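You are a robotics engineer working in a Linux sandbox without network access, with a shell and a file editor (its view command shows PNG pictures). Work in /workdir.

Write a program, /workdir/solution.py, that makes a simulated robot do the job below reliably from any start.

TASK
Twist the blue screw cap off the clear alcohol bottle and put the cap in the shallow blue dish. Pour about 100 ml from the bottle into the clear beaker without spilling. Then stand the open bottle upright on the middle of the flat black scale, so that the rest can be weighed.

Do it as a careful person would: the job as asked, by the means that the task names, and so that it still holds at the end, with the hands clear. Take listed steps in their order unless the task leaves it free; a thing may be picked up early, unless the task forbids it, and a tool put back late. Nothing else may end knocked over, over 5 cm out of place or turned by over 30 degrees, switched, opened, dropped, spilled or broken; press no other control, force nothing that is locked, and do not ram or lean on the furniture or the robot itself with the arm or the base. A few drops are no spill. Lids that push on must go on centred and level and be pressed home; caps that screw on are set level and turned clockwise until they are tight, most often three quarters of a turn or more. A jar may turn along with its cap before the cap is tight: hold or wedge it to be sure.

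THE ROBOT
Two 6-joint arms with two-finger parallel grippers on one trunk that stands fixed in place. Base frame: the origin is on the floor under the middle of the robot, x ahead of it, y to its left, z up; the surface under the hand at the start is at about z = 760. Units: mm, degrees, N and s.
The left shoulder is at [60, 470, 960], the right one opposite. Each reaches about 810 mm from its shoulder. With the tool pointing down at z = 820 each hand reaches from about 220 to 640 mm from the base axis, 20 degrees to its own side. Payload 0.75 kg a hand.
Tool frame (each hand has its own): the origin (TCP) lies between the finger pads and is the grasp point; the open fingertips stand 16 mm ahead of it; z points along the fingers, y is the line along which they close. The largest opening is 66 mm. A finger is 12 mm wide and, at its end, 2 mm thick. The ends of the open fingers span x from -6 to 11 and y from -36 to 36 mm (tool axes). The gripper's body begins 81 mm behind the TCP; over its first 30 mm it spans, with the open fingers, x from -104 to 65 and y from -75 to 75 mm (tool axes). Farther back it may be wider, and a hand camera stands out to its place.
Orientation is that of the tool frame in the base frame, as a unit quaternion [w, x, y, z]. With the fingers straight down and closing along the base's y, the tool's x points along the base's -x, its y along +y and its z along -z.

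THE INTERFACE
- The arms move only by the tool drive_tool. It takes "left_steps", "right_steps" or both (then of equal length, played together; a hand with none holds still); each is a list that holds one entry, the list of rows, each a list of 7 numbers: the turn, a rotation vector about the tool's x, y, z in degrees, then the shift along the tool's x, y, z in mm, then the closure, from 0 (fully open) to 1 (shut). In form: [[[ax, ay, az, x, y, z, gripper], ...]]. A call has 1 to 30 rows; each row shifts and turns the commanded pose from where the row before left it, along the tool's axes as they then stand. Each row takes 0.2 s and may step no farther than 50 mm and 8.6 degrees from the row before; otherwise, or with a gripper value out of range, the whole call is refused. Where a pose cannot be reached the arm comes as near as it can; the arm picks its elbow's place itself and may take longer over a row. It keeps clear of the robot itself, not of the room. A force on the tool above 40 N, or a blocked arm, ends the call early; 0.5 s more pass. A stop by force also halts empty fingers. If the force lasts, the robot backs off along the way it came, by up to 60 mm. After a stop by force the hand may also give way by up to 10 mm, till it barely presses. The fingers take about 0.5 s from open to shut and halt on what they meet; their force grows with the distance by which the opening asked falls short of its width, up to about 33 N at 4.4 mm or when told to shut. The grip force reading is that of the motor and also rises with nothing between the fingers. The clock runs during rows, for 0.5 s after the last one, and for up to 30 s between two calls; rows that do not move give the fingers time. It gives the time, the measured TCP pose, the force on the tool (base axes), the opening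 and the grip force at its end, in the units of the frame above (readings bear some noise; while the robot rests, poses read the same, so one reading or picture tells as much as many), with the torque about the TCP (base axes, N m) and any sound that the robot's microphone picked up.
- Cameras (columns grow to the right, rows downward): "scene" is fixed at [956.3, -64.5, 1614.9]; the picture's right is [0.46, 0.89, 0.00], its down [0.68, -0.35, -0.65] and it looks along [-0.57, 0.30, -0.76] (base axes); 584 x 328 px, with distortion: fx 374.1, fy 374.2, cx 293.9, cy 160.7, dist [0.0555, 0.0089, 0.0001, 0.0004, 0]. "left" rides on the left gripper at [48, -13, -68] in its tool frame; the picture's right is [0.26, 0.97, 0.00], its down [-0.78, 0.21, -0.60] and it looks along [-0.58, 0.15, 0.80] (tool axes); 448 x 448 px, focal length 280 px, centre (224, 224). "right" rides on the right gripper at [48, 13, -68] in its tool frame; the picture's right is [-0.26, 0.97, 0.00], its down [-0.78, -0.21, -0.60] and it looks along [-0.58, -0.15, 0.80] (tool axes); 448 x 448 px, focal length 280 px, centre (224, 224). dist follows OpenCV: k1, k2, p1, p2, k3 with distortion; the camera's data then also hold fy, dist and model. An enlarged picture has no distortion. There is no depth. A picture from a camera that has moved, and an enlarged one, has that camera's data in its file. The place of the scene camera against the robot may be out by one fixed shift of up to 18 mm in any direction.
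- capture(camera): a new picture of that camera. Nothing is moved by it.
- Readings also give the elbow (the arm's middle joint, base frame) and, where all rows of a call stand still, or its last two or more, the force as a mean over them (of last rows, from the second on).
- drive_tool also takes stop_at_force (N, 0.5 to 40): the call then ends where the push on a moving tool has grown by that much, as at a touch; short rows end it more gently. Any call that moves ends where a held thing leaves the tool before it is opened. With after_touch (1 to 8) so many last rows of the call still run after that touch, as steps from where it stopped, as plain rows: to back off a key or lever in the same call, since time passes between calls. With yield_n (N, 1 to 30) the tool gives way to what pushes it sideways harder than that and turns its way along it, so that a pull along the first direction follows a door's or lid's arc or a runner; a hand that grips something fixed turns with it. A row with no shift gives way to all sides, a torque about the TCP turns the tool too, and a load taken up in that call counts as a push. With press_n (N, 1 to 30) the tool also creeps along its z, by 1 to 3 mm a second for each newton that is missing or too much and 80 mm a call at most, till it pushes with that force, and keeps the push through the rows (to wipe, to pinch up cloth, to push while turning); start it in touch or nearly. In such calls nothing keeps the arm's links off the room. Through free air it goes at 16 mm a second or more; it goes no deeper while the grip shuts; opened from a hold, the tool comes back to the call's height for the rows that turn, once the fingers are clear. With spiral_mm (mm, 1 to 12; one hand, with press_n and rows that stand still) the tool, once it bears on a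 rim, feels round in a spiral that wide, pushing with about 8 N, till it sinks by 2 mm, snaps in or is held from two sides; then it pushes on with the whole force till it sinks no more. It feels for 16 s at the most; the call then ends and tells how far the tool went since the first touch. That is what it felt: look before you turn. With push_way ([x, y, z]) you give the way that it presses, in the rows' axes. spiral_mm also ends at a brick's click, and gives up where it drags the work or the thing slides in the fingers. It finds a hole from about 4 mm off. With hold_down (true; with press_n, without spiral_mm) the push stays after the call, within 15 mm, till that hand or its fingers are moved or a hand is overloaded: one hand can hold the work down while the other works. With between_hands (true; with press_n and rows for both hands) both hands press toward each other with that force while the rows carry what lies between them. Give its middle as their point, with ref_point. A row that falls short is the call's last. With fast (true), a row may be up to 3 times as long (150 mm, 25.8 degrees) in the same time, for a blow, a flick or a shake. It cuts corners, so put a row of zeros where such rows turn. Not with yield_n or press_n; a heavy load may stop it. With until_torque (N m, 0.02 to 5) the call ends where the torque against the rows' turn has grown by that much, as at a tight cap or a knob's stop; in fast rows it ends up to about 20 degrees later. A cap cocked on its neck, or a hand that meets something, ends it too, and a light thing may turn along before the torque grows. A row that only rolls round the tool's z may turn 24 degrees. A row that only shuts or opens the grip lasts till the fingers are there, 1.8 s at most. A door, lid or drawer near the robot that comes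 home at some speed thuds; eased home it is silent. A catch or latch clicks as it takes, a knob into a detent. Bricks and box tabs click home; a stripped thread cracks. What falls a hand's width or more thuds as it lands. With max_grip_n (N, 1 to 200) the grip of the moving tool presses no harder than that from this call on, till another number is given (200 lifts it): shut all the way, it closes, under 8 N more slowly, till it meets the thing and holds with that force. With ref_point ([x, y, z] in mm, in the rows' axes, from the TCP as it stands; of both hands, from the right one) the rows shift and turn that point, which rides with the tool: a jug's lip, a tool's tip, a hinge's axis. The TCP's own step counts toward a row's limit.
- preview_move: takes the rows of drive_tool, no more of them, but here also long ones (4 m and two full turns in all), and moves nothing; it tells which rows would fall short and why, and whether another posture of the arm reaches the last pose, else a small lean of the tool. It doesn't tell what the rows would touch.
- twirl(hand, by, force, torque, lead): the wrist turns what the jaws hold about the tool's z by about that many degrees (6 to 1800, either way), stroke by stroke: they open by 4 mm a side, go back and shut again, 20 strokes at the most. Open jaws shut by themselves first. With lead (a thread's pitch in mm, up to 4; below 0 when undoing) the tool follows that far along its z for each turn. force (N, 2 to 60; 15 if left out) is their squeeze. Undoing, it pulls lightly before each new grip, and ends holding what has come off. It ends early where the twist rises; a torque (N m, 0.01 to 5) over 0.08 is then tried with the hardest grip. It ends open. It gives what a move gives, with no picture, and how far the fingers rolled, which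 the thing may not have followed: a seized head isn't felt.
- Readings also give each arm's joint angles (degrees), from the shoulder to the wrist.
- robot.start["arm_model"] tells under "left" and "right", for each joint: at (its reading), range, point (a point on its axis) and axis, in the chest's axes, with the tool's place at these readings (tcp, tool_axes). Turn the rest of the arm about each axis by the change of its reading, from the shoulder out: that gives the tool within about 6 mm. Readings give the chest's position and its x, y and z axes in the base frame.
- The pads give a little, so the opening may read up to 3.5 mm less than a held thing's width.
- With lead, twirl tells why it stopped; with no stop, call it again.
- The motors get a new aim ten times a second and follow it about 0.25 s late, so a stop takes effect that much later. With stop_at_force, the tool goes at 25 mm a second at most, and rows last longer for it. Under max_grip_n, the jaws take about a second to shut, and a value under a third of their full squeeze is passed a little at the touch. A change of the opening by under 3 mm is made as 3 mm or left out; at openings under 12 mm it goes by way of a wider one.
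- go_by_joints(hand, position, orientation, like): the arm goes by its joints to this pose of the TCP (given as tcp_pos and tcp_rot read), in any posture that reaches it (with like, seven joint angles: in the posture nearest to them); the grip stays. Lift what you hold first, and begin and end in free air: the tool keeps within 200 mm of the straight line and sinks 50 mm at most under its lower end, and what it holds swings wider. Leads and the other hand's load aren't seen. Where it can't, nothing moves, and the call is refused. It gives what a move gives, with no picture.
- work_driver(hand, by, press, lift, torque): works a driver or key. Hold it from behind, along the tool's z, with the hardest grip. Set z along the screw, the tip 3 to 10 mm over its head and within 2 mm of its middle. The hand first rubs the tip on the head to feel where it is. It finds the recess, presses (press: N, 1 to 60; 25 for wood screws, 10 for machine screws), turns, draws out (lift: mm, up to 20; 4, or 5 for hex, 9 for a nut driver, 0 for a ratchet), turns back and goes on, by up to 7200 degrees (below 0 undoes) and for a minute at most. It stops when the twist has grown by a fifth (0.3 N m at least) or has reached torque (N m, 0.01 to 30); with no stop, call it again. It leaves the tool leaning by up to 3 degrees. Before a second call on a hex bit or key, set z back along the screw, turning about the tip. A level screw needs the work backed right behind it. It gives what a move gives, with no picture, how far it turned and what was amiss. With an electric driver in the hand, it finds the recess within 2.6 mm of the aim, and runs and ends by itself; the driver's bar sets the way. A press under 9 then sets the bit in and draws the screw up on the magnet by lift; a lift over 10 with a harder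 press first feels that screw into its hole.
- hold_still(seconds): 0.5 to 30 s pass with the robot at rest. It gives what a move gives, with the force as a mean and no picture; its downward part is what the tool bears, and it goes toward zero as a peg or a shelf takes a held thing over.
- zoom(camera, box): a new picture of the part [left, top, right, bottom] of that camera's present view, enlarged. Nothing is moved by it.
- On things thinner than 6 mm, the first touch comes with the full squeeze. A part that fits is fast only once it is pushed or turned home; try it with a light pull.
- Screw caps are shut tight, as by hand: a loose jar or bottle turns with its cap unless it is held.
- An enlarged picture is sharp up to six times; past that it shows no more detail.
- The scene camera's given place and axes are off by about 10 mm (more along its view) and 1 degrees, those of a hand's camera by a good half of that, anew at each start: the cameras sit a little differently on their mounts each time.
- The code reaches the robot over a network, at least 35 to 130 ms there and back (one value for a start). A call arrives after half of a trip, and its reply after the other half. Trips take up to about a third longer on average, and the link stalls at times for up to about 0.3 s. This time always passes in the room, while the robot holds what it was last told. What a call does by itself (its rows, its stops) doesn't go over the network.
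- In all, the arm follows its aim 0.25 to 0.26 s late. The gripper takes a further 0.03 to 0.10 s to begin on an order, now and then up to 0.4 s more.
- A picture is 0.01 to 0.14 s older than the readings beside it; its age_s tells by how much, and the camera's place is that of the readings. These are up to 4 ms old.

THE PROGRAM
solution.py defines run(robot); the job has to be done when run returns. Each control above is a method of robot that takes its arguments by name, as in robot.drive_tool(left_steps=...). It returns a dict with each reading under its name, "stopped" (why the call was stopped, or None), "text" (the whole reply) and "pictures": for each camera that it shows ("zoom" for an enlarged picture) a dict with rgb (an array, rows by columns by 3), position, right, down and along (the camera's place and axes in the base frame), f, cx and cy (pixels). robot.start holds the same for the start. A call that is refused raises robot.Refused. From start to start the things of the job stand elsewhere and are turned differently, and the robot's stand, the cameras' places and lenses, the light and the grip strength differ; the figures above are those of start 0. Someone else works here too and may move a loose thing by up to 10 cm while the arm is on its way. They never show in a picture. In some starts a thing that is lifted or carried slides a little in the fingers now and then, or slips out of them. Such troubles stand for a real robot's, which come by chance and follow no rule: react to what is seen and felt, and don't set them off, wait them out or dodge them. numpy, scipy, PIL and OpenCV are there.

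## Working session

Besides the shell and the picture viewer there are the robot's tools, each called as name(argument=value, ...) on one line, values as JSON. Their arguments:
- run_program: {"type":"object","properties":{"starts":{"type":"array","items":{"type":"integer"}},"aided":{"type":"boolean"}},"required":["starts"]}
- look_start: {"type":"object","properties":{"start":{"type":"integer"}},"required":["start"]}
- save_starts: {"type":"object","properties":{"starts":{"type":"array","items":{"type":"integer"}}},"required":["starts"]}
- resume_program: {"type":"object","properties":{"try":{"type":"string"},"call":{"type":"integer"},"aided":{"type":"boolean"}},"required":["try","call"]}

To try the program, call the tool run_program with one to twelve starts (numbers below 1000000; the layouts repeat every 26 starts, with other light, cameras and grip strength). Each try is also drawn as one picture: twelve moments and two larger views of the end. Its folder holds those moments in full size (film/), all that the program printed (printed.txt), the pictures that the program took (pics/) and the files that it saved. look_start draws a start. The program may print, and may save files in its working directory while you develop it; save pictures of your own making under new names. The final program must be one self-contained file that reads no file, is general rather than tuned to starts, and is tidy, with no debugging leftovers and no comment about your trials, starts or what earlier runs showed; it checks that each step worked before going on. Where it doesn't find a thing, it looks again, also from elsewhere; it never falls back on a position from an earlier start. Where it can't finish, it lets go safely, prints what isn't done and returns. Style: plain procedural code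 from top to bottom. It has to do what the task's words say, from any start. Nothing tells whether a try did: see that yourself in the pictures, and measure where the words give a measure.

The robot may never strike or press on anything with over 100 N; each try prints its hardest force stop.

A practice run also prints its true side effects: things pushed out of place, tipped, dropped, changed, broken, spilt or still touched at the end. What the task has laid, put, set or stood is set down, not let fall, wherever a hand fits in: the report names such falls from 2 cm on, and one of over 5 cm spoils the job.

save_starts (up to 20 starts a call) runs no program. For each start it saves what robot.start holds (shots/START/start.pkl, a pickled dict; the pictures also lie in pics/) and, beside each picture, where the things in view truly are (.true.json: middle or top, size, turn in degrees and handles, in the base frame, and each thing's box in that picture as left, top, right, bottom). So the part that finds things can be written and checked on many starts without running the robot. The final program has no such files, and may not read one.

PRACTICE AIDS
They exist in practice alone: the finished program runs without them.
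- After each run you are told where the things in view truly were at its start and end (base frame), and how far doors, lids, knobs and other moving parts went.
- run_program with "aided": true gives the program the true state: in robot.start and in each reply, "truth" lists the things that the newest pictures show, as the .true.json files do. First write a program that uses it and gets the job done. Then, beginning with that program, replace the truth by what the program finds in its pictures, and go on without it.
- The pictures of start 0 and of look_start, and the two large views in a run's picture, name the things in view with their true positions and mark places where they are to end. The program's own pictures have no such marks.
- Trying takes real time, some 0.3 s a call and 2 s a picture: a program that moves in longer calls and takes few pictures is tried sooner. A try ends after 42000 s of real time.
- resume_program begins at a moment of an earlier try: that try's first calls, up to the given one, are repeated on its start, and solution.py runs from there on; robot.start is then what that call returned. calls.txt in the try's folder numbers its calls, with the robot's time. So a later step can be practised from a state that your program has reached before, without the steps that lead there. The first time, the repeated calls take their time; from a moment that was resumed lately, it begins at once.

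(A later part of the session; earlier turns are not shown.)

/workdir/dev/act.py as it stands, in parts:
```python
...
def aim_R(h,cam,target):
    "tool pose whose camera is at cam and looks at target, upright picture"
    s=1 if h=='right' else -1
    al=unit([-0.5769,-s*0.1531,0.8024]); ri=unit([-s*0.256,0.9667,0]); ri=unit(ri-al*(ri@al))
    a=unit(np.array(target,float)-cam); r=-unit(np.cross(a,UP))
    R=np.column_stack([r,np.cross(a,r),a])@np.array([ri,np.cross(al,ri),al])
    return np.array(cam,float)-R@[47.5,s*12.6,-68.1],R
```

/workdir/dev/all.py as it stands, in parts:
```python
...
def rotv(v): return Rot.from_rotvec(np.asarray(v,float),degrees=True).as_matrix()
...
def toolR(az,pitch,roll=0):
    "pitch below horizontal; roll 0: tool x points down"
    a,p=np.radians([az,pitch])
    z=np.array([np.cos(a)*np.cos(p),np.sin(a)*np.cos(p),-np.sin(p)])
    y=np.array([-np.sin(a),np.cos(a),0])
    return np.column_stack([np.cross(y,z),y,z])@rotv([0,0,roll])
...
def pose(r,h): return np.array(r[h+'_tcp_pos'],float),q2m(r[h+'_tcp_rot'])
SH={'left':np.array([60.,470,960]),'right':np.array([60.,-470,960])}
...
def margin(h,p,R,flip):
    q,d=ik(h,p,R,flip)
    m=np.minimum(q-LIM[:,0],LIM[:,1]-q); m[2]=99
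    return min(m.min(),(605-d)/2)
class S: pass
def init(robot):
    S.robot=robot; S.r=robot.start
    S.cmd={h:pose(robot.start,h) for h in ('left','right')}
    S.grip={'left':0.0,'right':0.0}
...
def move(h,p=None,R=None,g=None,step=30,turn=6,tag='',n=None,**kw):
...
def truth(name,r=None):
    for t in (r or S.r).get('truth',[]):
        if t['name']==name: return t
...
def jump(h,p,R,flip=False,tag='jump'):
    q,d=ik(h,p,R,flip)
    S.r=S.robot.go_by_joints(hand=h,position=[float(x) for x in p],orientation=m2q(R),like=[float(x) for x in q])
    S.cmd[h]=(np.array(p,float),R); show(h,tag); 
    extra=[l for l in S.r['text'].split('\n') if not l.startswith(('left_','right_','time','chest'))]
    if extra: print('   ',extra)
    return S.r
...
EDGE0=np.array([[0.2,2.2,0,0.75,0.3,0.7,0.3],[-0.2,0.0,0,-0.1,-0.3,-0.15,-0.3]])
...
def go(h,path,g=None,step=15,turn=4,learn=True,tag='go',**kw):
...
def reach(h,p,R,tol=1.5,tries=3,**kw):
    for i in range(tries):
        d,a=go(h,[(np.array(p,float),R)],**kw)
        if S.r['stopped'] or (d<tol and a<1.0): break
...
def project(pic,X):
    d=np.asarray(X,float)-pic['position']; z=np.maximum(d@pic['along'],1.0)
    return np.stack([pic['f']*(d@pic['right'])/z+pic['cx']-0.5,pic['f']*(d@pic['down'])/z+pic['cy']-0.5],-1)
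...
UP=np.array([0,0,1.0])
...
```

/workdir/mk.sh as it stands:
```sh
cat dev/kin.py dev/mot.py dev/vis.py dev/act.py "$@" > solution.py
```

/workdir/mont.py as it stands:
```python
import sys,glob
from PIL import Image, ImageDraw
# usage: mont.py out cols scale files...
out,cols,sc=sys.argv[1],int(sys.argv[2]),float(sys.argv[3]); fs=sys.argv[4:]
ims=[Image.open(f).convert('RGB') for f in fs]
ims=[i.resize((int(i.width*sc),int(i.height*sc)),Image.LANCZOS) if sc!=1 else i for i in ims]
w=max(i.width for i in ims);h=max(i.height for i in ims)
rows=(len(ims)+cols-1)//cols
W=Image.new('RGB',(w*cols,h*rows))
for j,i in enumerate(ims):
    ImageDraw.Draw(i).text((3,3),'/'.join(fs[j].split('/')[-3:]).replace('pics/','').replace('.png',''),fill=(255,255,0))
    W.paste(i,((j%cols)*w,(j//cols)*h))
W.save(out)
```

resume_program(try="016_start10", call=50, aided=true)

```text
start 10: the program crashed; ended at 70 s after 5 calls; force stops 0; side effects: bottle tipped; bottle is still touched; picture: runs/017_start10/film.png
truly, at the start (base frame, mm): alcohol bottle middle [348.0, 111.0, 854.0], turned -62.0 degrees; spare dish top [553.0, 20.0, 764.0], turned -90.0 degrees; lab beaker middle [531.0, -111.0, 807.0], turned 8.0 degrees; bench scale pan top [376.0, -70.0, 778.0], turned -90.0 degrees; lid middle [348.0, 111.0, 943.0], turned -62.0 degrees; count button middle [253.0, 148.0, 810.0], slid to -0.0 (shut 0.0, open 6.0); zero button middle [253.0, 108.0, 808.0], slid to -0.0 (shut 0.0, open 4.0); bench scale tare button middle [272.0, -125.0, 779.0], slid to -0.0 (shut 0.0, open 2.0); test button middle [430.0, 285.0, 828.0], slid to -0.0 (shut 0.0, open 4.0); bench scale middle [358.0, -70.0, 769.0], turned -90.0 degrees; tester hood middle [536.0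, 340.0, 862.0], turned to -0.0 degrees (shut 0.0, open 100.0); tester power switch middle [430.0, 400.0, 825.0], turned to 0.0 degrees (shut 0.0, open 24.0); lens cleaning brush middle [500.0, -225.0, 776.0], turned 2.0 degrees; greased lens barrel middle [442.0, -420.0, 872.0], turned -136.0 degrees; spare blue dish middle [553.0, 20.0, 772.0], turned -90.0 degrees; greased lens barrel middle [487.0, -410.0, 872.0], turned 155.0 degrees
truly, at the end (base frame, mm): alcohol bottle middle [438.0, -84.0, 864.0], turned -85.0 degrees; spare dish top [553.0, 20.0, 764.0], turned -90.0 degrees; lab beaker middle [531.0, -111.0, 807.0], turned 8.0 degrees; bench scale pan top [376.0, -70.0, 778.0], turned -90.0 degrees; bench scale middle [358.0, -70.0, 769.0], turned -90.0 degrees; lid middle [567.0, 20.0, 772.0], turned 65.0 degrees; spare blue dish middle [553.0, 20.0, 772.0], turned -90.0 degrees; lens cleaning brush middle [500.0, -225.0, 776.0], turned 2.0 degrees; alcohol pump middle [704.0, 80.0, 918.0], slid to -0.0 (shut 0.0, open 13.0); grease pump middle [701.0, -80.0, 938.0], slid to -0.0 (shut 0.0, open 13.0); alcohol dispenser middle [730.0, 80.0, 823.0], turned -90.0 degrees; test button middle [430.0, 285.0, 828.0], slid to -0.0 (shut 0.0, open 4.0); sample lens barrel middle [585.0, -300.0, 790.0], turned -90.0 degrees; count button middle [253.0, 148.0, 810.0], slid to -0.0 (shut 0.0, open 6.0); grease dispenser middle [730.0, -80.0, 833.0], turned -90.0 degrees; tester hood middle [536.0, 340.0, 862.0], turned to -0.0 degrees (shut 0.0, open 100.0)
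truly, parts that move: count button slides from 0 (shut) to 6 (open) mm: -0 at the start, -0 to -0 on the way, -0 at the end; zero button slides from 0 (shut) to 4 (open) mm: -0 at the start, -0 to -0 on the way, -0 at the end; bench scale tare button slides from 0 (shut) to 2 (open) mm: -0 at the start, -0 to -0 on the way, -0 at the end; test button slides from 0 (shut) to 4 (open) mm: -0 at the start, -0 to -0 on the way, -0 at the end; tester hood turns from 0 (shut) to 100 (open) degrees: -0 at the start, -0 to -0 on the way, -0 at the end; tester power switch turns from 0 (shut) to 24 (open) degrees: 0 at the start, 0 to 0 on the way, 0 at the end; alcohol pump slides from 0 (shut) to 13 (open) mm: -0 at the start, -0 to -0 on the way, -0 at the end; grease pump slides from 0 (shut) to 13 (open) mm: -0 at the start, -0 to -0 on the way, -0 at the end
go       t=62.8 r p=[356.1 112.3 915.7] miss=[ -3.3   0.4 -18.4] [-1.7  1.1  0.4] F=[  9.7  15.6 -18.2] w=60.2 q=[ 63  42  94  -2 -42   4] 
   truth  [('alcohol bottle', [345.0, 111.0, 895.0], -61.0, 1), ('lid', [567.0, 20.0, 772.0], 65.0, 0)]
go       t=68.9 r p=[457.  -85.3 876.3] miss=[-1.8  2.8 -3.1] [ 0.1 -0.2  0.6] F=[-11.6  -8.7   1. ] w=60.5 q=[ 38  28 114 -36 -29  68] 
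   truth  [('alcohol bottle', [438.0, -84.0, 864.0], -85.0, 46), ('lid', [567.0, 20.0, 772.0], 65.0, 0)]
jump       t=70.4 l p=[483.2  33.2 904.1] dp=[-2.5  5.1 -9.9] dw=[1.1 1.1 0.1] F=[-15.4  12.8   1.3] T=[0.27, 0.24, -0.16] w=45.8 gf=0.0 q=[40.1, 36.3, 0.0, 72.8, 26.5, 43.7, -61.4] 
Traceback (most recent call last):
  File "solution.py", line 330, in run
    robot.capture(camera='left'); robot.capture(camera='right'); zoom_at(k+UP*100,150)
                                                                 ~~~~~~~^^^^^^^^^^^^^^
  File "solution.py", line 85, in zoom_at
    p=S.robot.start['pictures']['scene'] if cam=='scene' else S.robot.capture(camera=cam)['pictures'][cam]
      ~~~~~~~~~~~~~~~~~~~~~~~~~^^^^^^^^^
KeyError: 'scene'
```

```bash
cd /workdir; tail -6 runs/017_start10/calls.txt;  python3 mont.py /tmp/m.png 3 1 $(ls runs/017_start10/pics/*_left.png runs/017_start10/pics/*_right.png runs/017_start10/pics/*_zoom.png)
```

```text
50 61.0 s drive_tool
51 62.8 s drive_tool
52 68.9 s drive_tool
53 70.4 s go_by_joints
54 70.4 s capture
55 70.5 s capturels: cannot access 'runs/017_start10/pics/*_zoom.png': No such file or directory
```

View /tmp/m.png

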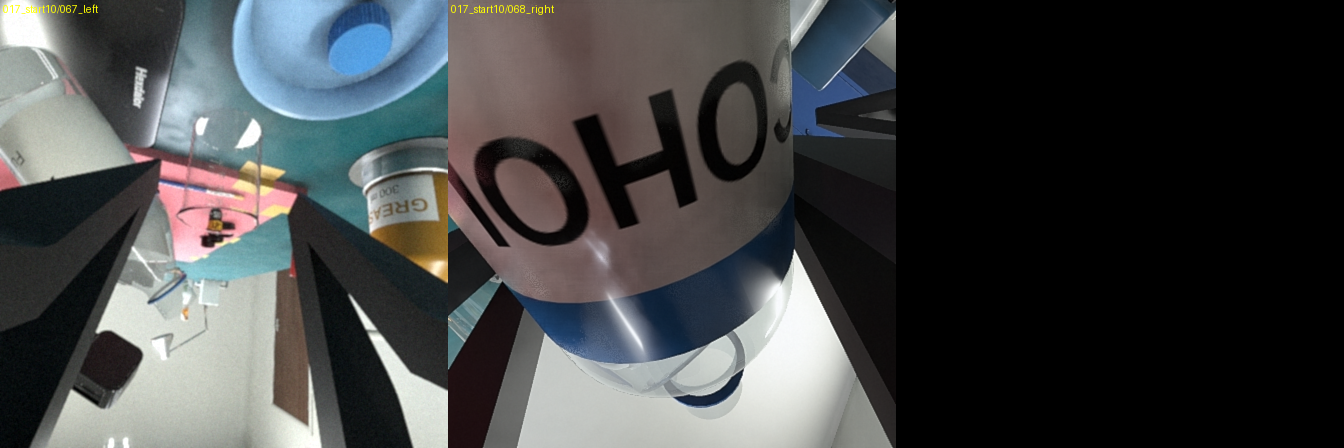

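```bash
cd /workdir; cat > dev/e9.py <<'E'
def run(robot):
    init(robot); S.grip['right']=1.0; S.grip['left']=0.0
    S.edge={k:EDGE0.copy() for k in SH}
    k=np.array([531,-111,760.]); h='right'
    move('left',g=0,n=1)
    psi=-10; d=rotv([0,0,psi])@[1,0,0]; ax=np.cross(UP,d)
    p0,R0=pose(S.r,h); lip0=np.array([514,-97.4,919]); 
    def posefor(th,lip):
        T=rotv(ax*(th-46)); return lip+T@(p0-lip0),T@R0
    lip=k+UP*(95+65)-d*10
    reach(h,*posefor(46,lip+UP*20),tries=2)
    for th in (52,55,58,61,64,67,70,73,76):
        go(h,[posefor(th,lip-UP*max(th-55,0)*1.5)],turn=1,step=5,tag=f'th{th}')
        r=robot.zoom(camera='left',box=[120,80,360,320]); b=truth('alcohol bottle',r); print('  ',b['centre'],b['tilt'])
        if th in(64,70): robot.capture(camera='scene')
        S.r=robot.hold_still(seconds=1.5)
        robot.zoom(camera='left',box=[120,80,360,320])
    go(h,[posefor(60,lip),posefor(46,lip+UP*20)],turn=3)
    robot.zoom(camera='left',box=[120,80,360,320]); print(robot.capture(camera='left')['truth'][:3])
E
sh mk.sh dev/e9.py
```

```text
(no output)
```

resume_program(try="017_start10", call=53, aided=true)

```text
start 10: the program ran to its end; ended at 108 s after 44 calls; force stops 0; side effects: bottle tipped; bottle is still touched; bottle does not stay where it was left; picture: runs/018_start10/film.png
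truly, at the start (base frame, mm): alcohol bottle middle [348.0, 111.0, 854.0], turned -62.0 degrees; spare dish top [553.0, 20.0, 764.0], turned -90.0 degrees; lab beaker middle [531.0, -111.0, 807.0], turned 8.0 degrees; bench scale pan top [376.0, -70.0, 778.0], turned -90.0 degrees; lid middle [348.0, 111.0, 943.0], turned -62.0 degrees; count button middle [253.0, 148.0, 810.0], slid to -0.0 (shut 0.0, open 6.0); zero button middle [253.0, 108.0, 808.0], slid to -0.0 (shut 0.0, open 4.0); bench scale tare button middle [272.0, -125.0, 779.0], slid to -0.0 (shut 0.0, open 2.0); test button middle [430.0, 285.0, 828.0], slid to -0.0 (shut 0.0, open 4.0); bench scale middle [358.0, -70.0, 769.0], turned -90.0 degrees; tester hood middle [536.0, 340.0, 862.0], turned to -0.0 degrees (shut 0.0, open 100.0); tester power switch middle [430.0, 400.0, 825.0], turned to 0.0 degrees (shut 0.0, open 24.0); lens cleaning brush middle [500.0, -225.0, 776.0], turned 2.0 degrees; greased lens barrel middle [442.0, -420.0, 872.0], turned -136.0 degrees; spare blue dish middle [553.0, 20.0, 772.0], turned -90.0 degrees; greased lens barrel middle [487.0, -410.0, 872.0], turned 155.0 degrees
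truly, at the end (base frame, mm): alcohol bottle middle [447.0, -96.0, 886.0], turned -86.0 degrees; spare dish top [553.0, 20.0, 764.0], turned -90.0 degrees; lab beaker middle [531.0, -111.0, 807.0], turned 8.0 degrees; bench scale pan top [376.0, -70.0, 778.0], turned -90.0 degrees; lid middle [567.0, 20.0, 772.0], turned 65.0 degrees; spare blue dish middle [553.0, 20.0, 772.0], turned -90.0 degrees; bench scale middle [358.0, -70.0, 769.0], turned -90.0 degrees; lens cleaning brush middle [500.0, -225.0, 776.0], turned 2.0 degrees; alcohol pump middle [704.0, 80.0, 918.0], slid to -0.0 (shut 0.0, open 13.0); grease pump middle [701.0, -80.0, 938.0], slid to -0.0 (shut 0.0, open 13.0); alcohol dispenser middle [730.0, 80.0, 823.0], turned -90.0 degrees; sample lens barrel middle [585.0, -300.0, 790.0], turned -90.0 degrees; test button middle [430.0, 285.0, 828.0], slid to -0.0 (shut 0.0, open 4.0); grease dispenser middle [730.0, -80.0, 833.0], turned -90.0 degrees; count button middle [253.0, 148.0, 810.0], slid to -0.0 (shut 0.0, open 6.0); tester hood middle [536.0, 340.0, 862.0], turned to -0.0 degrees (shut 0.0, open 100.0)
truly, parts that move: count button slides from 0 (shut) to 6 (open) mm: -0 at the start, -0 to -0 on the way, -0 at the end; zero button slides from 0 (shut) to 4 (open) mm: -0 at the start, -0 to -0 on the way, -0 at the end; bench scale tare button slides from 0 (shut) to 2 (open) mm: -0 at the start, -0 to -0 on the way, -0 at the end; test button slides from 0 (shut) to 4 (open) mm: -0 at the start, -0 to -0 on the way, -0 at the end; tester hood turns from 0 (shut) to 100 (open) degrees: -0 at the start, -0 to -0 on the way, -0 at the end; tester power switch turns from 0 (shut) to 24 (open) degrees: 0 at the start, 0 to 0 on the way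, 0 at the end; alcohol pump slides from 0 (shut) to 13 (open) mm: -0 at the start, -0 to -0 on the way, -0 at the end; grease pump slides from 0 (shut) to 13 (open) mm: -0 at the start, -0 to -0 on the way, -0 at the end
           t=71.3 l p=[483.8  31.6 904.7] dp=[ 0.6 -1.7  0.9] dw=[-0.2 -0.2 -0. ] F=[-16.   14.   -0.7] T=[-0.26, -0.22, 0.14] w=66.0 gf=0.1 q=[40.2, 36.5, 0.0, 72.3, 26.4, 43.8, -61.2] 
go       t=72.3 r p=[466.1 -98.  892.6] miss=[ 1.2 -1.3 -4.7] [-0.2  0.6 -0.2] F=[  6.4   4.8 -16.5] w=60.5 q=[ 36  25 113 -44 -27  76] 
go       t=73.0 r p=[466.3 -97.6 897.3] miss=[ 1.4 -0.9  0. ] [-0.2  0.   0.1] F=[ 13.7   9.5 -14.9] w=60.5 q=[ 36  24 113 -44 -27  75] 
th52     t=75.0 r p=[461.6 -93.1 889.8] miss=[0.8 2.8 6.2] [ 0.7 -0.8  0.6] F=[-11.8  -6.8   1.2] w=60.5 q=[ 36  26 112 -52 -28  86] 
   [442.0, -93.0, 878.0] 51
th55     t=78.5 r p=[458.5 -94.8 889. ] miss=[-0.5  0.8  2.2] [ 0.2 -0.2  0.1] F=[  1.5   0.8 -17.2] w=60.5 q=[ 35  25 112 -58 -27  94] 
   [439.0, -94.0, 879.0] 55
th58     t=82.0 r p=[456.7 -94.3 886.2] miss=[-0.6  1.   0.5] [-0.   0.1  0.3] F=[-12.7  -6.8   1. ] w=60.5 q=[ 35  25 111 -63 -27 102] 
   [437.0, -94.0, 877.0] 58
th61     t=85.5 r p=[456.7 -95.8 884.6] miss=[ 0.8 -0.7 -0.1] [ 0.2 -0.3 -0.4] F=[-7.8 -3.1  0.4] w=60.5 q=[ 34  26 111 -66 -28 107] 
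   [437.0, -95.0, 876.0] 60
th64     t=89.1 r p=[455.2 -95.2 883.8] miss=[ 0.6 -0.3  0.1] [ 0.1 -0.1  0.1] F=[-12.1  -7.2   0.2] w=60.5 q=[ 34  26 110 -72 -28 115] 
   [436.0, -95.0, 876.0] 63
th67     t=92.7 r p=[453.1 -94.7 883.2] miss=[-0.5 -0.   0.4] [-0.3 -0.1 -0.1] F=[-10.7  -4.9   0.3] w=60.5 q=[ 34  26 109 -77 -29 122] 
   [434.0, -95.0, 876.0] 66
th70     t=96.2 r p=[452.3 -94.6 881. ] miss=[-0.4 -0.1 -0.9] [-0.1  0.  -0. ] F=[-13.1  -6.6   0.1] w=60.5 q=[ 33  26 108 -81 -30 128] 
   [433.0, -95.0, 875.0] 69
th73     t=99.8 r p=[451.8 -94.4 882.1] miss=[-0.1 -0.   1. ] [-0.1  0.1  0. ] F=[-12.4  -5.    0. ] w=60.5 q=[ 33  27 107 -85 -32 134] 
   [433.0, -95.0, 876.0] 72
th76     t=103.1 r p=[452.2 -93.8 880.3] miss=[ 0.8  0.5 -0. ] [0.1 0.  0.3] F=[-14.1  -6.2   0.6] w=60.5 q=[ 32  28 106 -88 -34 139] 
   [433.0, -94.0, 875.0] 75
go       t=108.0 r p=[465.6 -97.2 898.7] miss=[ 0.7 -0.5  1.4] [-0.3  0.1 -0.3] F=[1.8 0.7 3.4] w=60.5 q=[ 36  24 114 -44 -26  75] 
[{'name': 'alcohol bottle', 'centre': [447.0, -96.0, 886.0], 'size': [68.0, 68.0, 188.0], 'yaw': -86.0, 'tilt': 46, 'foot_top_z': [790.0, 982.0]}, {'name': 'spare dish', 'top': [553.0, 20.0, 764.0], 'size': [78.0, 78.0], 'yaw': -90.0}, {'name': 'lab beaker', 'centre': [531.0, -111.0, 807.0], 'size': [75.0, 71.0, 95.0], 'yaw': 8.0, 'tilt': 0, 'foot_top_z': [760.0, 855.0]}]
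```

```bash
cd /workdir; ls runs/018_start10/pics/*zoom.png | wc -l; python3 mont.py /tmp/m.png 5 0.7 $(ls runs/018_start10/pics/*_zoom.png)
```

```text
19
```

View /tmp/m.png

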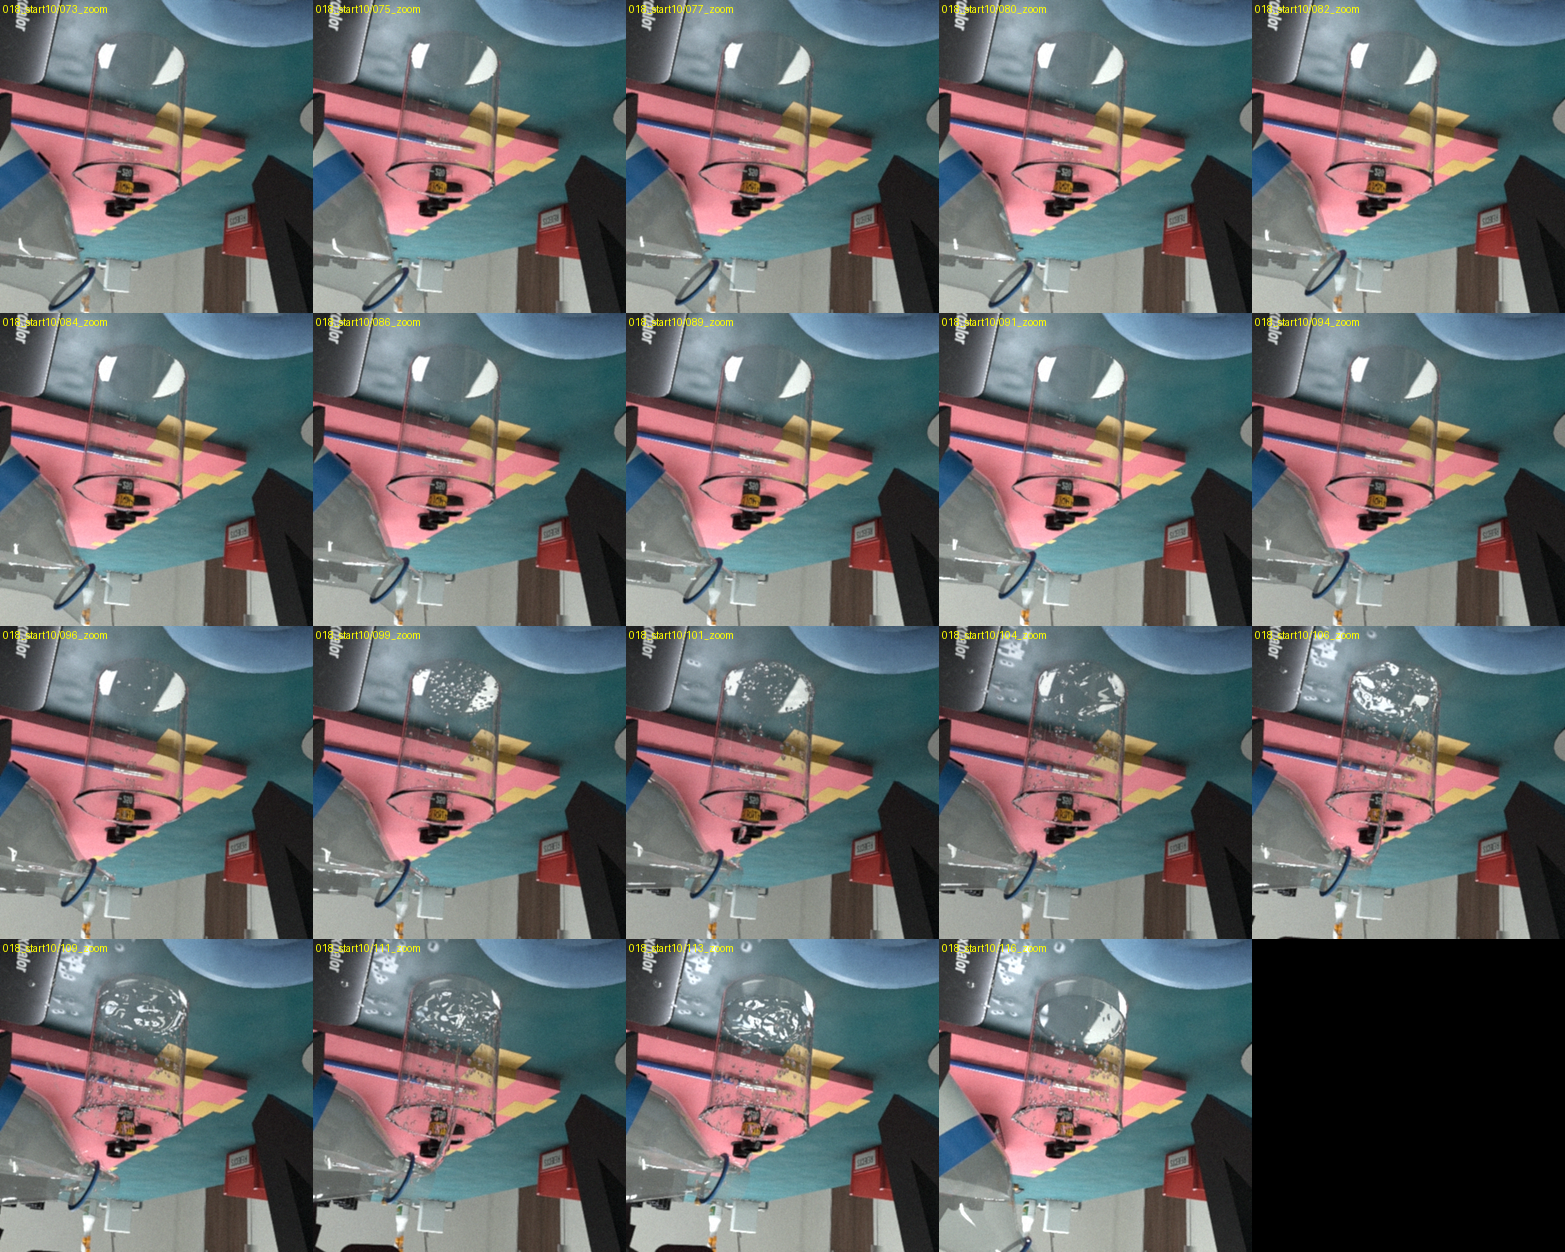

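```bash
cd /workdir; python3 - <<'E'
import cv2,numpy as np
fs=['073','106','111','116']
im=[cv2.resize(cv2.imread(f'runs/018_start10/pics/{f}_zoom.png')[::-1,::-1],None,fx=1.6,fy=1.6,interpolation=cv2.INTER_CUBIC) for f in fs]
cv2.imwrite('/tmp/m.png',np.vstack([np.hstack(im[:2]),np.hstack(im[2:])]))
E
cat runs/018_start10/pics/116_zoom.json | head -c 900; ls runs/018_start10/
```

```text
{"position": [459.4, 104.9, 930.5], "right": [0.9518, 0.3066, -0.0108], "down": [0.1075, -0.3004, 0.9477], "along": [0.2874, -0.9032, -0.3188], "f": 522.4, "cx": 194.1, "cy": 268.8, "age_s": 0.11}calls.txt
film
film.png
pics
printed.txt
solution.py
```

View /tmp/m.png

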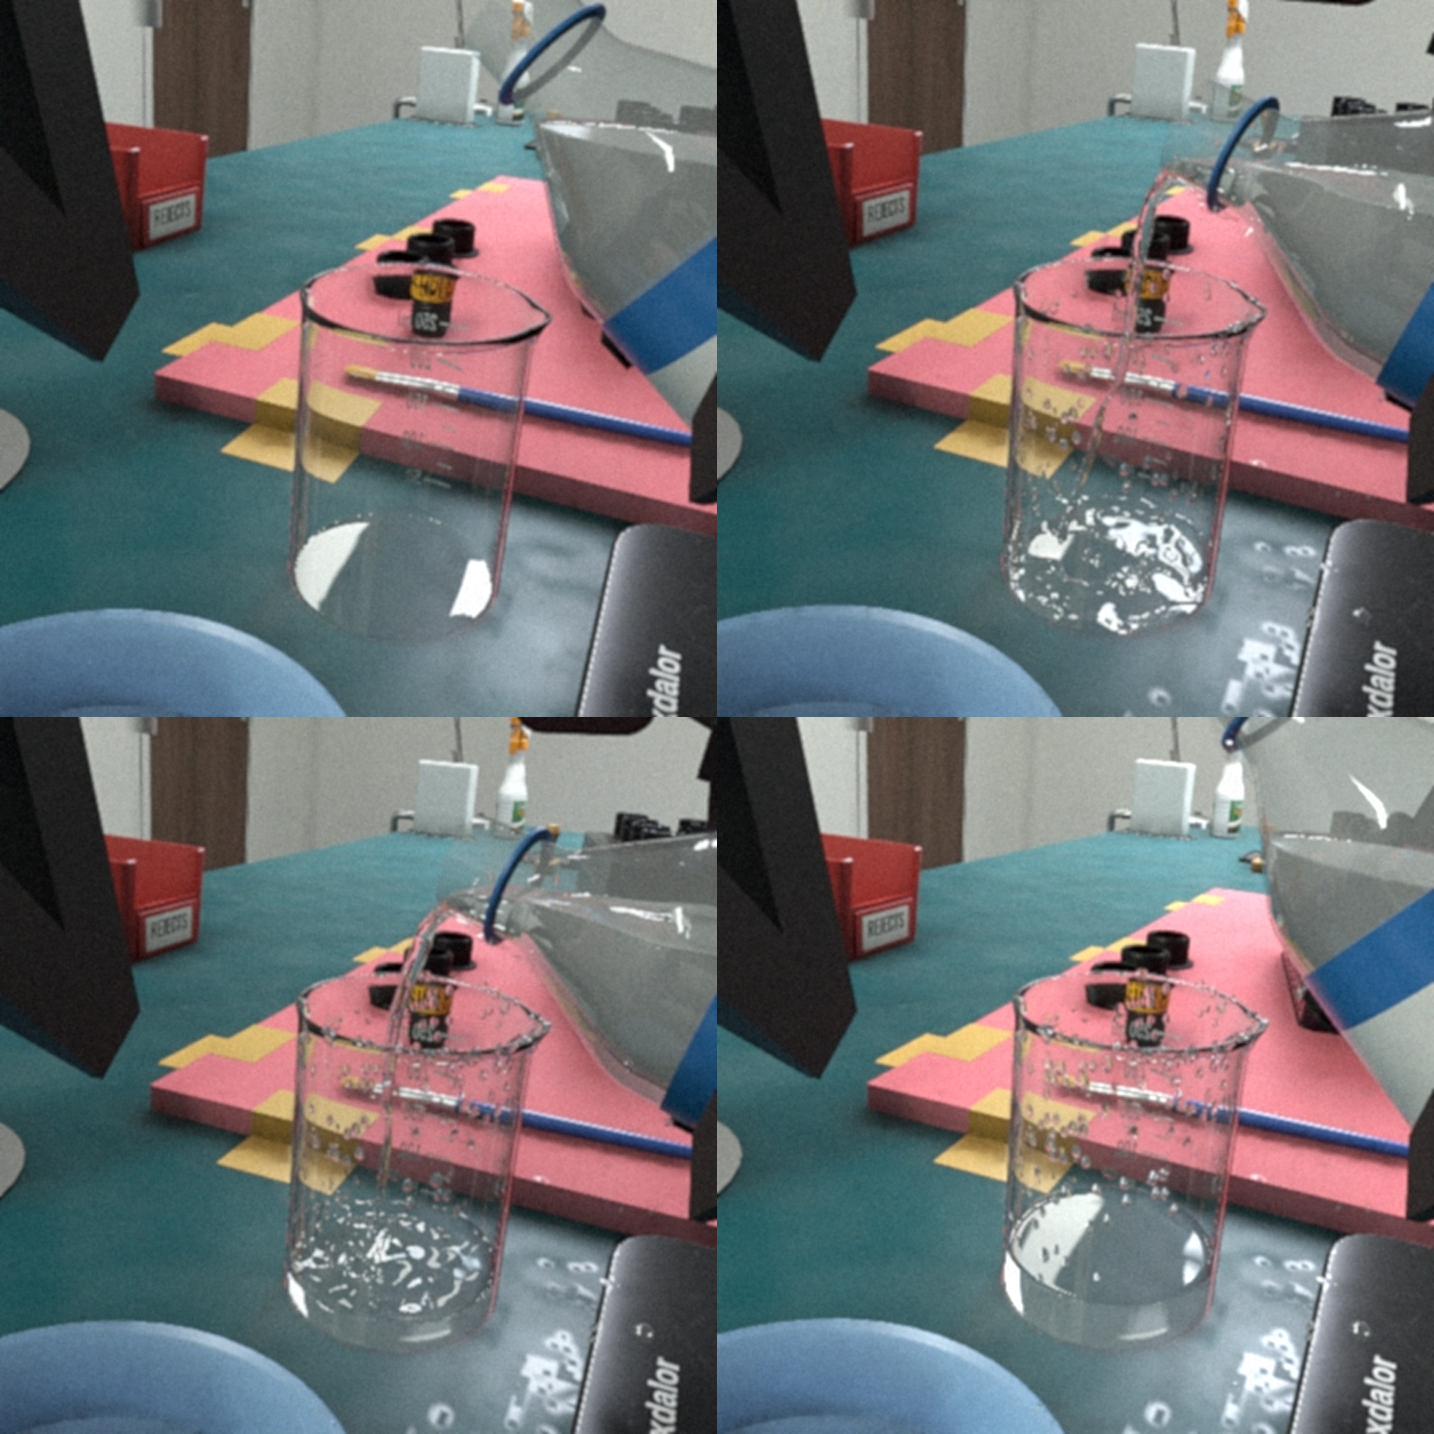

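```bash
cd /workdir; cat > dev/e10.py <<'E'
import io,contextlib
def run(robot):
  with contextlib.redirect_stdout(io.StringIO()):
    init(robot); T={}; D={}; rng=np.random.default_rng(int(robot.start['left_tcp_pos'][0]*10))
    def note(r):
        for t in r.get('truth',[]): T[t['name']]=t
    def shot(tag,h='left',box=None):
        r=robot.capture(camera=h) if box is None else robot.zoom(camera=h,box=box); note(r)
        D[tag]=r['pictures'][h if box is None else 'zoom']; return D[tag]
    def zm(tag,pic,c,hh):
        u,v=project(pic,c); k=pic['f']*hh/np.linalg.norm(c-pic['position']); u=np.clip(u,k,448-k); v=np.clip(v,k,448-k)
        shot(tag,box=[int(u-k),int(v-k),int(u+k),int(v+k)])
    def at(n): return np.array([*T[n].get('centre',T[n].get('top'))[:2],760.])
    note(robot.start)
    jump('right',[300,-330,1150],toolR(20,25)); shot('calR','right')
    jump('left',[400,400,1200],toolR(-5,25)); shot('calL')
    jump('left',[480,130,1160],toolR(-40,45,-165)); p=shot('A'); zm('Az',p,np.array([550,-100,830.]),170)
    jump('left',[300,230,1130],toolR(-45,100)); p=shot('B'); zm('Bz',p,np.array([550,-100,830.]),190)
    k=at('lab beaker')+[*rng.normal(0,8,2),0]; s=at('bench scale pan')
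    for az in (110,116,122,128):
        c=k+rotv([0,0,az])@[235+(az-110)*2.5,0,195]; P,R=aim_R('left',c,k+UP*105)
        if margin('left',P,R,False)>5: break
    b=at('alcohol bottle')
    up=max(0,1000-P[2]) if np.linalg.norm((b-P)[:2])<190 else 0
    jump('left',P+UP*130,R); p=shot('Wh'); zm('Whz',p,k+UP*50,100)
    if not up:
        move('left',P,R); p=shot('W'); zm('Wz',p,k+UP*70,100); move('left',P+UP*150,R)
    P,R=aim_R('left',s+[-20,230,330],s+[0,-30,70]); jump('left',P,R); shot('P')
    pickle.dump((T,D),open('data.pkl','wb'))
E
sh mk.sh dev/e10.py
```

```text
(no output)
```

run_program(starts=[52,54,56,58,60,64,65,66,69,71,72,75], aided=true)

```text
start 52: the program ran to its end; ended at 13 s after 15 calls; force stops 0; side effects: none; picture: runs/019_start52/film.png
truly, at the start (base frame, mm): alcohol bottle middle [525.0, 174.0, 854.0], turned -119.0 degrees; spare dish top [569.0, 20.0, 764.0], turned -90.0 degrees; lab beaker middle [549.0, -118.0, 807.0], turned -90.0 degrees; bench scale pan top [392.0, -70.0, 778.0], turned -90.0 degrees; lid middle [525.0, 174.0, 943.0], turned -119.0 degrees; count button middle [253.0, 148.0, 810.0], slid to -0.0 (shut 0.0, open 6.0); test button middle [430.0, 285.0, 828.0], slid to -0.0 (shut 0.0, open 4.0); bench scale tare button middle [288.0, -125.0, 779.0], slid to -0.0 (shut 0.0, open 2.0); bench scale middle [374.0, -70.0, 769.0], turned -90.0 degrees; tester hood middle [536.0, 340.0, 862.0], turned to -0.0 degrees (shut 0.0, open 100.0); tester power switch middle [430.0, 400.0, 825.0], turned to 0.0 degrees (shut 0.0, open 24.0); spare blue dish middle [569.0, 20.0, 772.0], turned -90.0 degrees; lens cleaning brush middle [500.0, -225.0, 776.0], turned 2.0 degrees; alcohol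 pump middle [704.0, 80.0, 918.0], slid to -0.0 (shut 0.0, open 13.0); grease pump middle [701.0, -80.0, 938.0], slid to -0.0 (shut 0.0, open 13.0); greased lens barrel middle [442.0, -420.0, 872.0], turned -136.0 degrees
truly, at the end (base frame, mm): alcohol bottle middle [525.0, 174.0, 854.0], turned -119.0 degrees; spare dish top [569.0, 20.0, 764.0], turned -90.0 degrees; lab beaker middle [549.0, -118.0, 807.0], turned -90.0 degrees; bench scale pan top [392.0, -70.0, 778.0], turned -90.0 degrees; lid middle [525.0, 174.0, 943.0], turned -119.0 degrees; zero button middle [253.0, 108.0, 808.0], slid to -0.0 (shut 0.0, open 4.0); count button middle [253.0, 148.0, 810.0], slid to -0.0 (shut 0.0, open 6.0); test button middle [430.0, 285.0, 828.0], slid to -0.0 (shut 0.0, open 4.0); bench scale middle [374.0, -70.0, 769.0], turned -90.0 degrees; spare blue dish middle [569.0, 20.0, 772.0], turned -90.0 degrees; greased lens barrel middle [442.0, -420.0, 872.0], turned -136.0 degrees; tester hood middle [536.0, 340.0, 862.0], turned to -0.0 degrees (shut 0.0, open 100.0); bench scale tare button middle [288.0, -125.0, 779.0], slid to -0.0 (shut 0.0, open 2.0); alcohol pump middle [704.0, 80.0, 918.0], slid to -0.0 (shut 0.0, open 13.0); greased lens barrel middle [487.0, -410.0, 872.0], turned 155.0 degrees; greased lens barrel middle [452.0, -464.0, 872.0], turned -128.0 degrees
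truly, parts that move: count button slides from 0 (shut) to 6 (open) mm: -0 at the start, -0 to -0 on the way, -0 at the end; test button slides from 0 (shut) to 4 (open) mm: -0 at the start, -0 to -0 on the way, -0 at the end; bench scale tare button slides from 0 (shut) to 2 (open) mm: -0 at the start, -0 to -0 on the way, -0 at the end; tester hood turns from 0 (shut) to 100 (open) degrees: -0 at the start, -0 to -0 on the way, -0 at the end; tester power switch turns from 0 (shut) to 24 (open) degrees: 0 at the start, 0 to 0 on the way, 0 at the end; alcohol pump slides from 0 (shut) to 13 (open) mm: -0 at the start, -0 to -0 on the way, -0 at the end; grease pump slides from 0 (shut) to 13 (open) mm: -0 at the start, -0 to -0 on the way, -0 at the end; zero button slides from 0 (shut) to 4 (open) mm: -0 at the start, -0 to -0 on the way, -0 at the end

start 54: the program crashed; ended at 10 s after 11 calls; force stops 0; side effects: none; picture: runs/019_start54/film.png
truly, at the start (base frame, mm): alcohol bottle middle [530.0, 127.0, 854.0], turned 66.0 degrees; spare dish top [571.0, -30.0, 764.0], turned -90.0 degrees; lab beaker middle [551.0, -168.0, 807.0], turned -90.0 degrees; bench scale pan top [394.0, -120.0, 778.0], turned -90.0 degrees; lid middle [530.0, 127.0, 943.0], turned 66.0 degrees; zero button middle [253.0, 58.0, 808.0], slid to -0.0 (shut 0.0, open 4.0); count button middle [253.0, 98.0, 810.0], slid to -0.0 (shut 0.0, open 6.0); test button middle [430.0, 235.0, 828.0], slid to -0.0 (shut 0.0, open 4.0); bench scale tare button middle [290.0, -175.0, 779.0], slid to -0.0 (shut 0.0, open 2.0); bench scale middle [376.0, -120.0, 769.0], turned -90.0 degrees; tester hood middle [536.0, 290.0, 862.0], turned to -0.0 degrees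 (shut 0.0, open 100.0); tester power switch middle [430.0, 350.0, 825.0], turned to 0.0 degrees (shut 0.0, open 24.0); lens cleaning brush middle [500.0, -275.0, 776.0], turned 2.0 degrees; spare blue dish middle [571.0, -30.0, 772.0], turned -90.0 degrees; alcohol pump middle [704.0, 30.0, 918.0], slid to -0.0 (shut 0.0, open 13.0); grease pump middle [701.0, -130.0, 938.0], slid to -0.0 (shut 0.0, open 13.0)
truly, at the end (base frame, mm): alcohol bottle middle [530.0, 127.0, 854.0], turned 66.0 degrees; spare dish top [571.0, -30.0, 764.0], turned -90.0 degrees; lab beaker middle [551.0, -168.0, 807.0], turned -90.0 degrees; bench scale pan top [394.0, -120.0, 778.0], turned -90.0 degrees; lid middle [530.0, 127.0, 943.0], turned 66.0 degrees; test button middle [430.0, 235.0, 828.0], slid to -0.0 (shut 0.0, open 4.0); count button middle [253.0, 98.0, 810.0], slid to -0.0 (shut 0.0, open 6.0); tester power switch middle [430.0, 350.0, 825.0], turned to 0.0 degrees (shut 0.0, open 24.0); greased lens barrel middle [442.0, -470.0, 872.0], turned -136.0 degrees; tester hood middle [536.0, 290.0, 862.0], turned to -0.0 degrees (shut 0.0, open 100.0); zero button middle [253.0, 58.0, 808.0], slid to -0.0 (shut 0.0, open 4.0); greased lens barrel middle [487.0, -460.0, 872.0], turned 154.0 degrees; greased lens barrel middle [452.0, -514.0, 872.0], turned -128.0 degrees; top blister tray middle [412.0, -547.0, 862.0], turned -77.0 degrees; greased lens barrel middle [497.0, -504.0, 872.0], turned -67.0 degrees; stacked blister tray middle [412.0, -547.0, 842.0], turned -77.0 degrees
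truly, parts that move: zero button slides from 0 (shut) to 4 (open) mm: -0 at the start, -0 to -0 on the way, -0 at the end; count button slides from 0 (shut) to 6 (open) mm: -0 at the start, -0 to -0 on the way, -0 at the end; test button slides from 0 (shut) to 4 (open) mm: -0 at the start, -0 to -0 on the way, -0 at the end; bench scale tare button slides from 0 (shut) to 2 (open) mm: -0 at the start, -0 to -0 on the way, -0 at the end; tester hood turns from 0 (shut) to 100 (open) degrees: -0 at the start, -0 to -0 on the way, -0 at the end; tester power switch turns from 0 (shut) to 24 (open) degrees: 0 at the start, 0 to 0 on the way, 0 at the end; alcohol pump slides from 0 (shut) to 13 (open) mm: -0 at the start, -0 to -0 on the way, -0 at the end; grease pump slides from 0 (shut) to 13 (open) mm: -0 at the start, -0 to -0 on the way, -0 at the end
Traceback (most recent call last):
  File "solution.py", line 336, in run
    jump('left',P+UP*130,R); p=shot('Wh'); zm('Whz',p,k+UP*50,100)
    ~~~~^^^^^^^^^^^^^^^^^^^
  File "solution.py", line 93, in jump
    S.r=S.robot.go_by_joints(hand=h,position=[float(x) for x in p],orientation=m2q(R),like=[float(x) for x in q])
        ~~~~~~~~~~~~~~~~~~~~^^^^^^^^^^^^^^^^^^^^^^^^^^^^^^^^^^^^^^^^^^^^^^^^^^^^^^^^^^^^^^^^^^^^^^^^^^^^^^^^^^^^^
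Refused: it found no way there; nothing moved

start 56: the program ran to its end; ended at 13 s after 15 calls; force stops 0; side effects: none; picture: runs/019_start56/film.png
truly, at the start (base frame, mm): alcohol bottle middle [392.0, 100.0, 854.0], turned 83.0 degrees; spare dish top [583.0, 93.0, 764.0], turned 176.0 degrees; lab beaker middle [574.0, -58.0, 807.0], turned -31.0 degrees; bench scale pan top [370.0, -70.0, 778.0], turned -90.0 degrees; lid middle [392.0, 100.0, 943.0], turned 83.0 degrees; bench scale tare button middle [266.0, -125.0, 779.0], slid to -0.0 (shut 0.0, open 2.0); count button middle [303.0, 148.0, 810.0], slid to -0.0 (shut 0.0, open 6.0); zero button middle [303.0, 108.0, 808.0], slid to -0.0 (shut 0.0, open 4.0); bench scale middle [352.0, -70.0, 769.0], turned -90.0 degrees; test button middle [480.0, 285.0, 828.0], slid to -0.0 (shut 0.0, open 4.0); tester power switch middle [480.0, 400.0, 825.0], turned to 0.0 degrees (shut 0.0, open 24.0); tester hood middle [586.0, 340.0, 862.0], turned to -0.0 degrees (shut 0.0, open 100.0); lens cleaning brush middle [550.0, -225.0, 776.0], turned 2.0 degrees; greased lens barrel middle [492.0, -420.0, 872.0], turned -136.0 degrees; spare blue dish middle [583.0, 93.0, 772.0], turned 176.0 degrees
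truly, at the end (base frame, mm): alcohol bottle middle [392.0, 100.0, 854.0], turned 83.0 degrees; spare dish top [583.0, 93.0, 764.0], turned 176.0 degrees; lab beaker middle [574.0, -58.0, 807.0], turned -31.0 degrees; bench scale pan top [370.0, -70.0, 778.0], turned -90.0 degrees; lid middle [392.0, 100.0, 943.0], turned 83.0 degrees; zero button middle [303.0, 108.0, 808.0], slid to -0.0 (shut 0.0, open 4.0); count button middle [303.0, 148.0, 810.0], slid to -0.0 (shut 0.0, open 6.0); bench scale middle [352.0, -70.0, 769.0], turned -90.0 degrees; test button middle [480.0, 285.0, 828.0], slid to -0.0 (shut 0.0, open 4.0); greased lens barrel middle [492.0, -420.0, 872.0], turned -136.0 degrees; bench scale tare button middle [266.0, -125.0, 779.0], slid to -0.0 (shut 0.0, open 2.0); spare blue dish middle [583.0, 93.0, 772.0], turned 176.0 degrees; greased lens barrel middle [502.0, -464.0, 872.0], turned -128.0 degrees; top blister tray middle [462.0, -496.0, 862.0], turned -77.0 degrees; greased lens barrel middle [537.0, -410.0, 872.0], turned 155.0 degrees; stacked blister tray middle [462.0, -496.0, 842.0], turned -77.0 degrees
truly, parts that move: bench scale tare button slides from 0 (shut) to 2 (open) mm: -0 at the start, -0 to -0 on the way, -0 at the end; count button slides from 0 (shut) to 6 (open) mm: -0 at the start, -0 to -0 on the way, -0 at the end; zero button slides from 0 (shut) to 4 (open) mm: -0 at the start, -0 to -0 on the way, -0 at the end; test button slides from 0 (shut) to 4 (open) mm: -0 at the start, -0 to -0 on the way, -0 at the end; tester power switch turns from 0 (shut) to 24 (open) degrees: 0 at the start, 0 to 0 on the way, 0 at the end; tester hood turns from 0 (shut) to 100 (open) degrees: -0 at the start, -0 to -0 on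 the way, -0 at the end; alcohol pump slides from 0 (shut) to 13 (open) mm: -0 at the start, -0 to -0 on the way, -0 at the end; grease pump slides from 0 (shut) to 13 (open) mm: -0 at the start, -0 to -0 on the way, -0 at the end

start 58: the program ran to its end; ended at 13 s after 15 calls; force stops 0; side effects: none; picture: runs/019_start58/film.png
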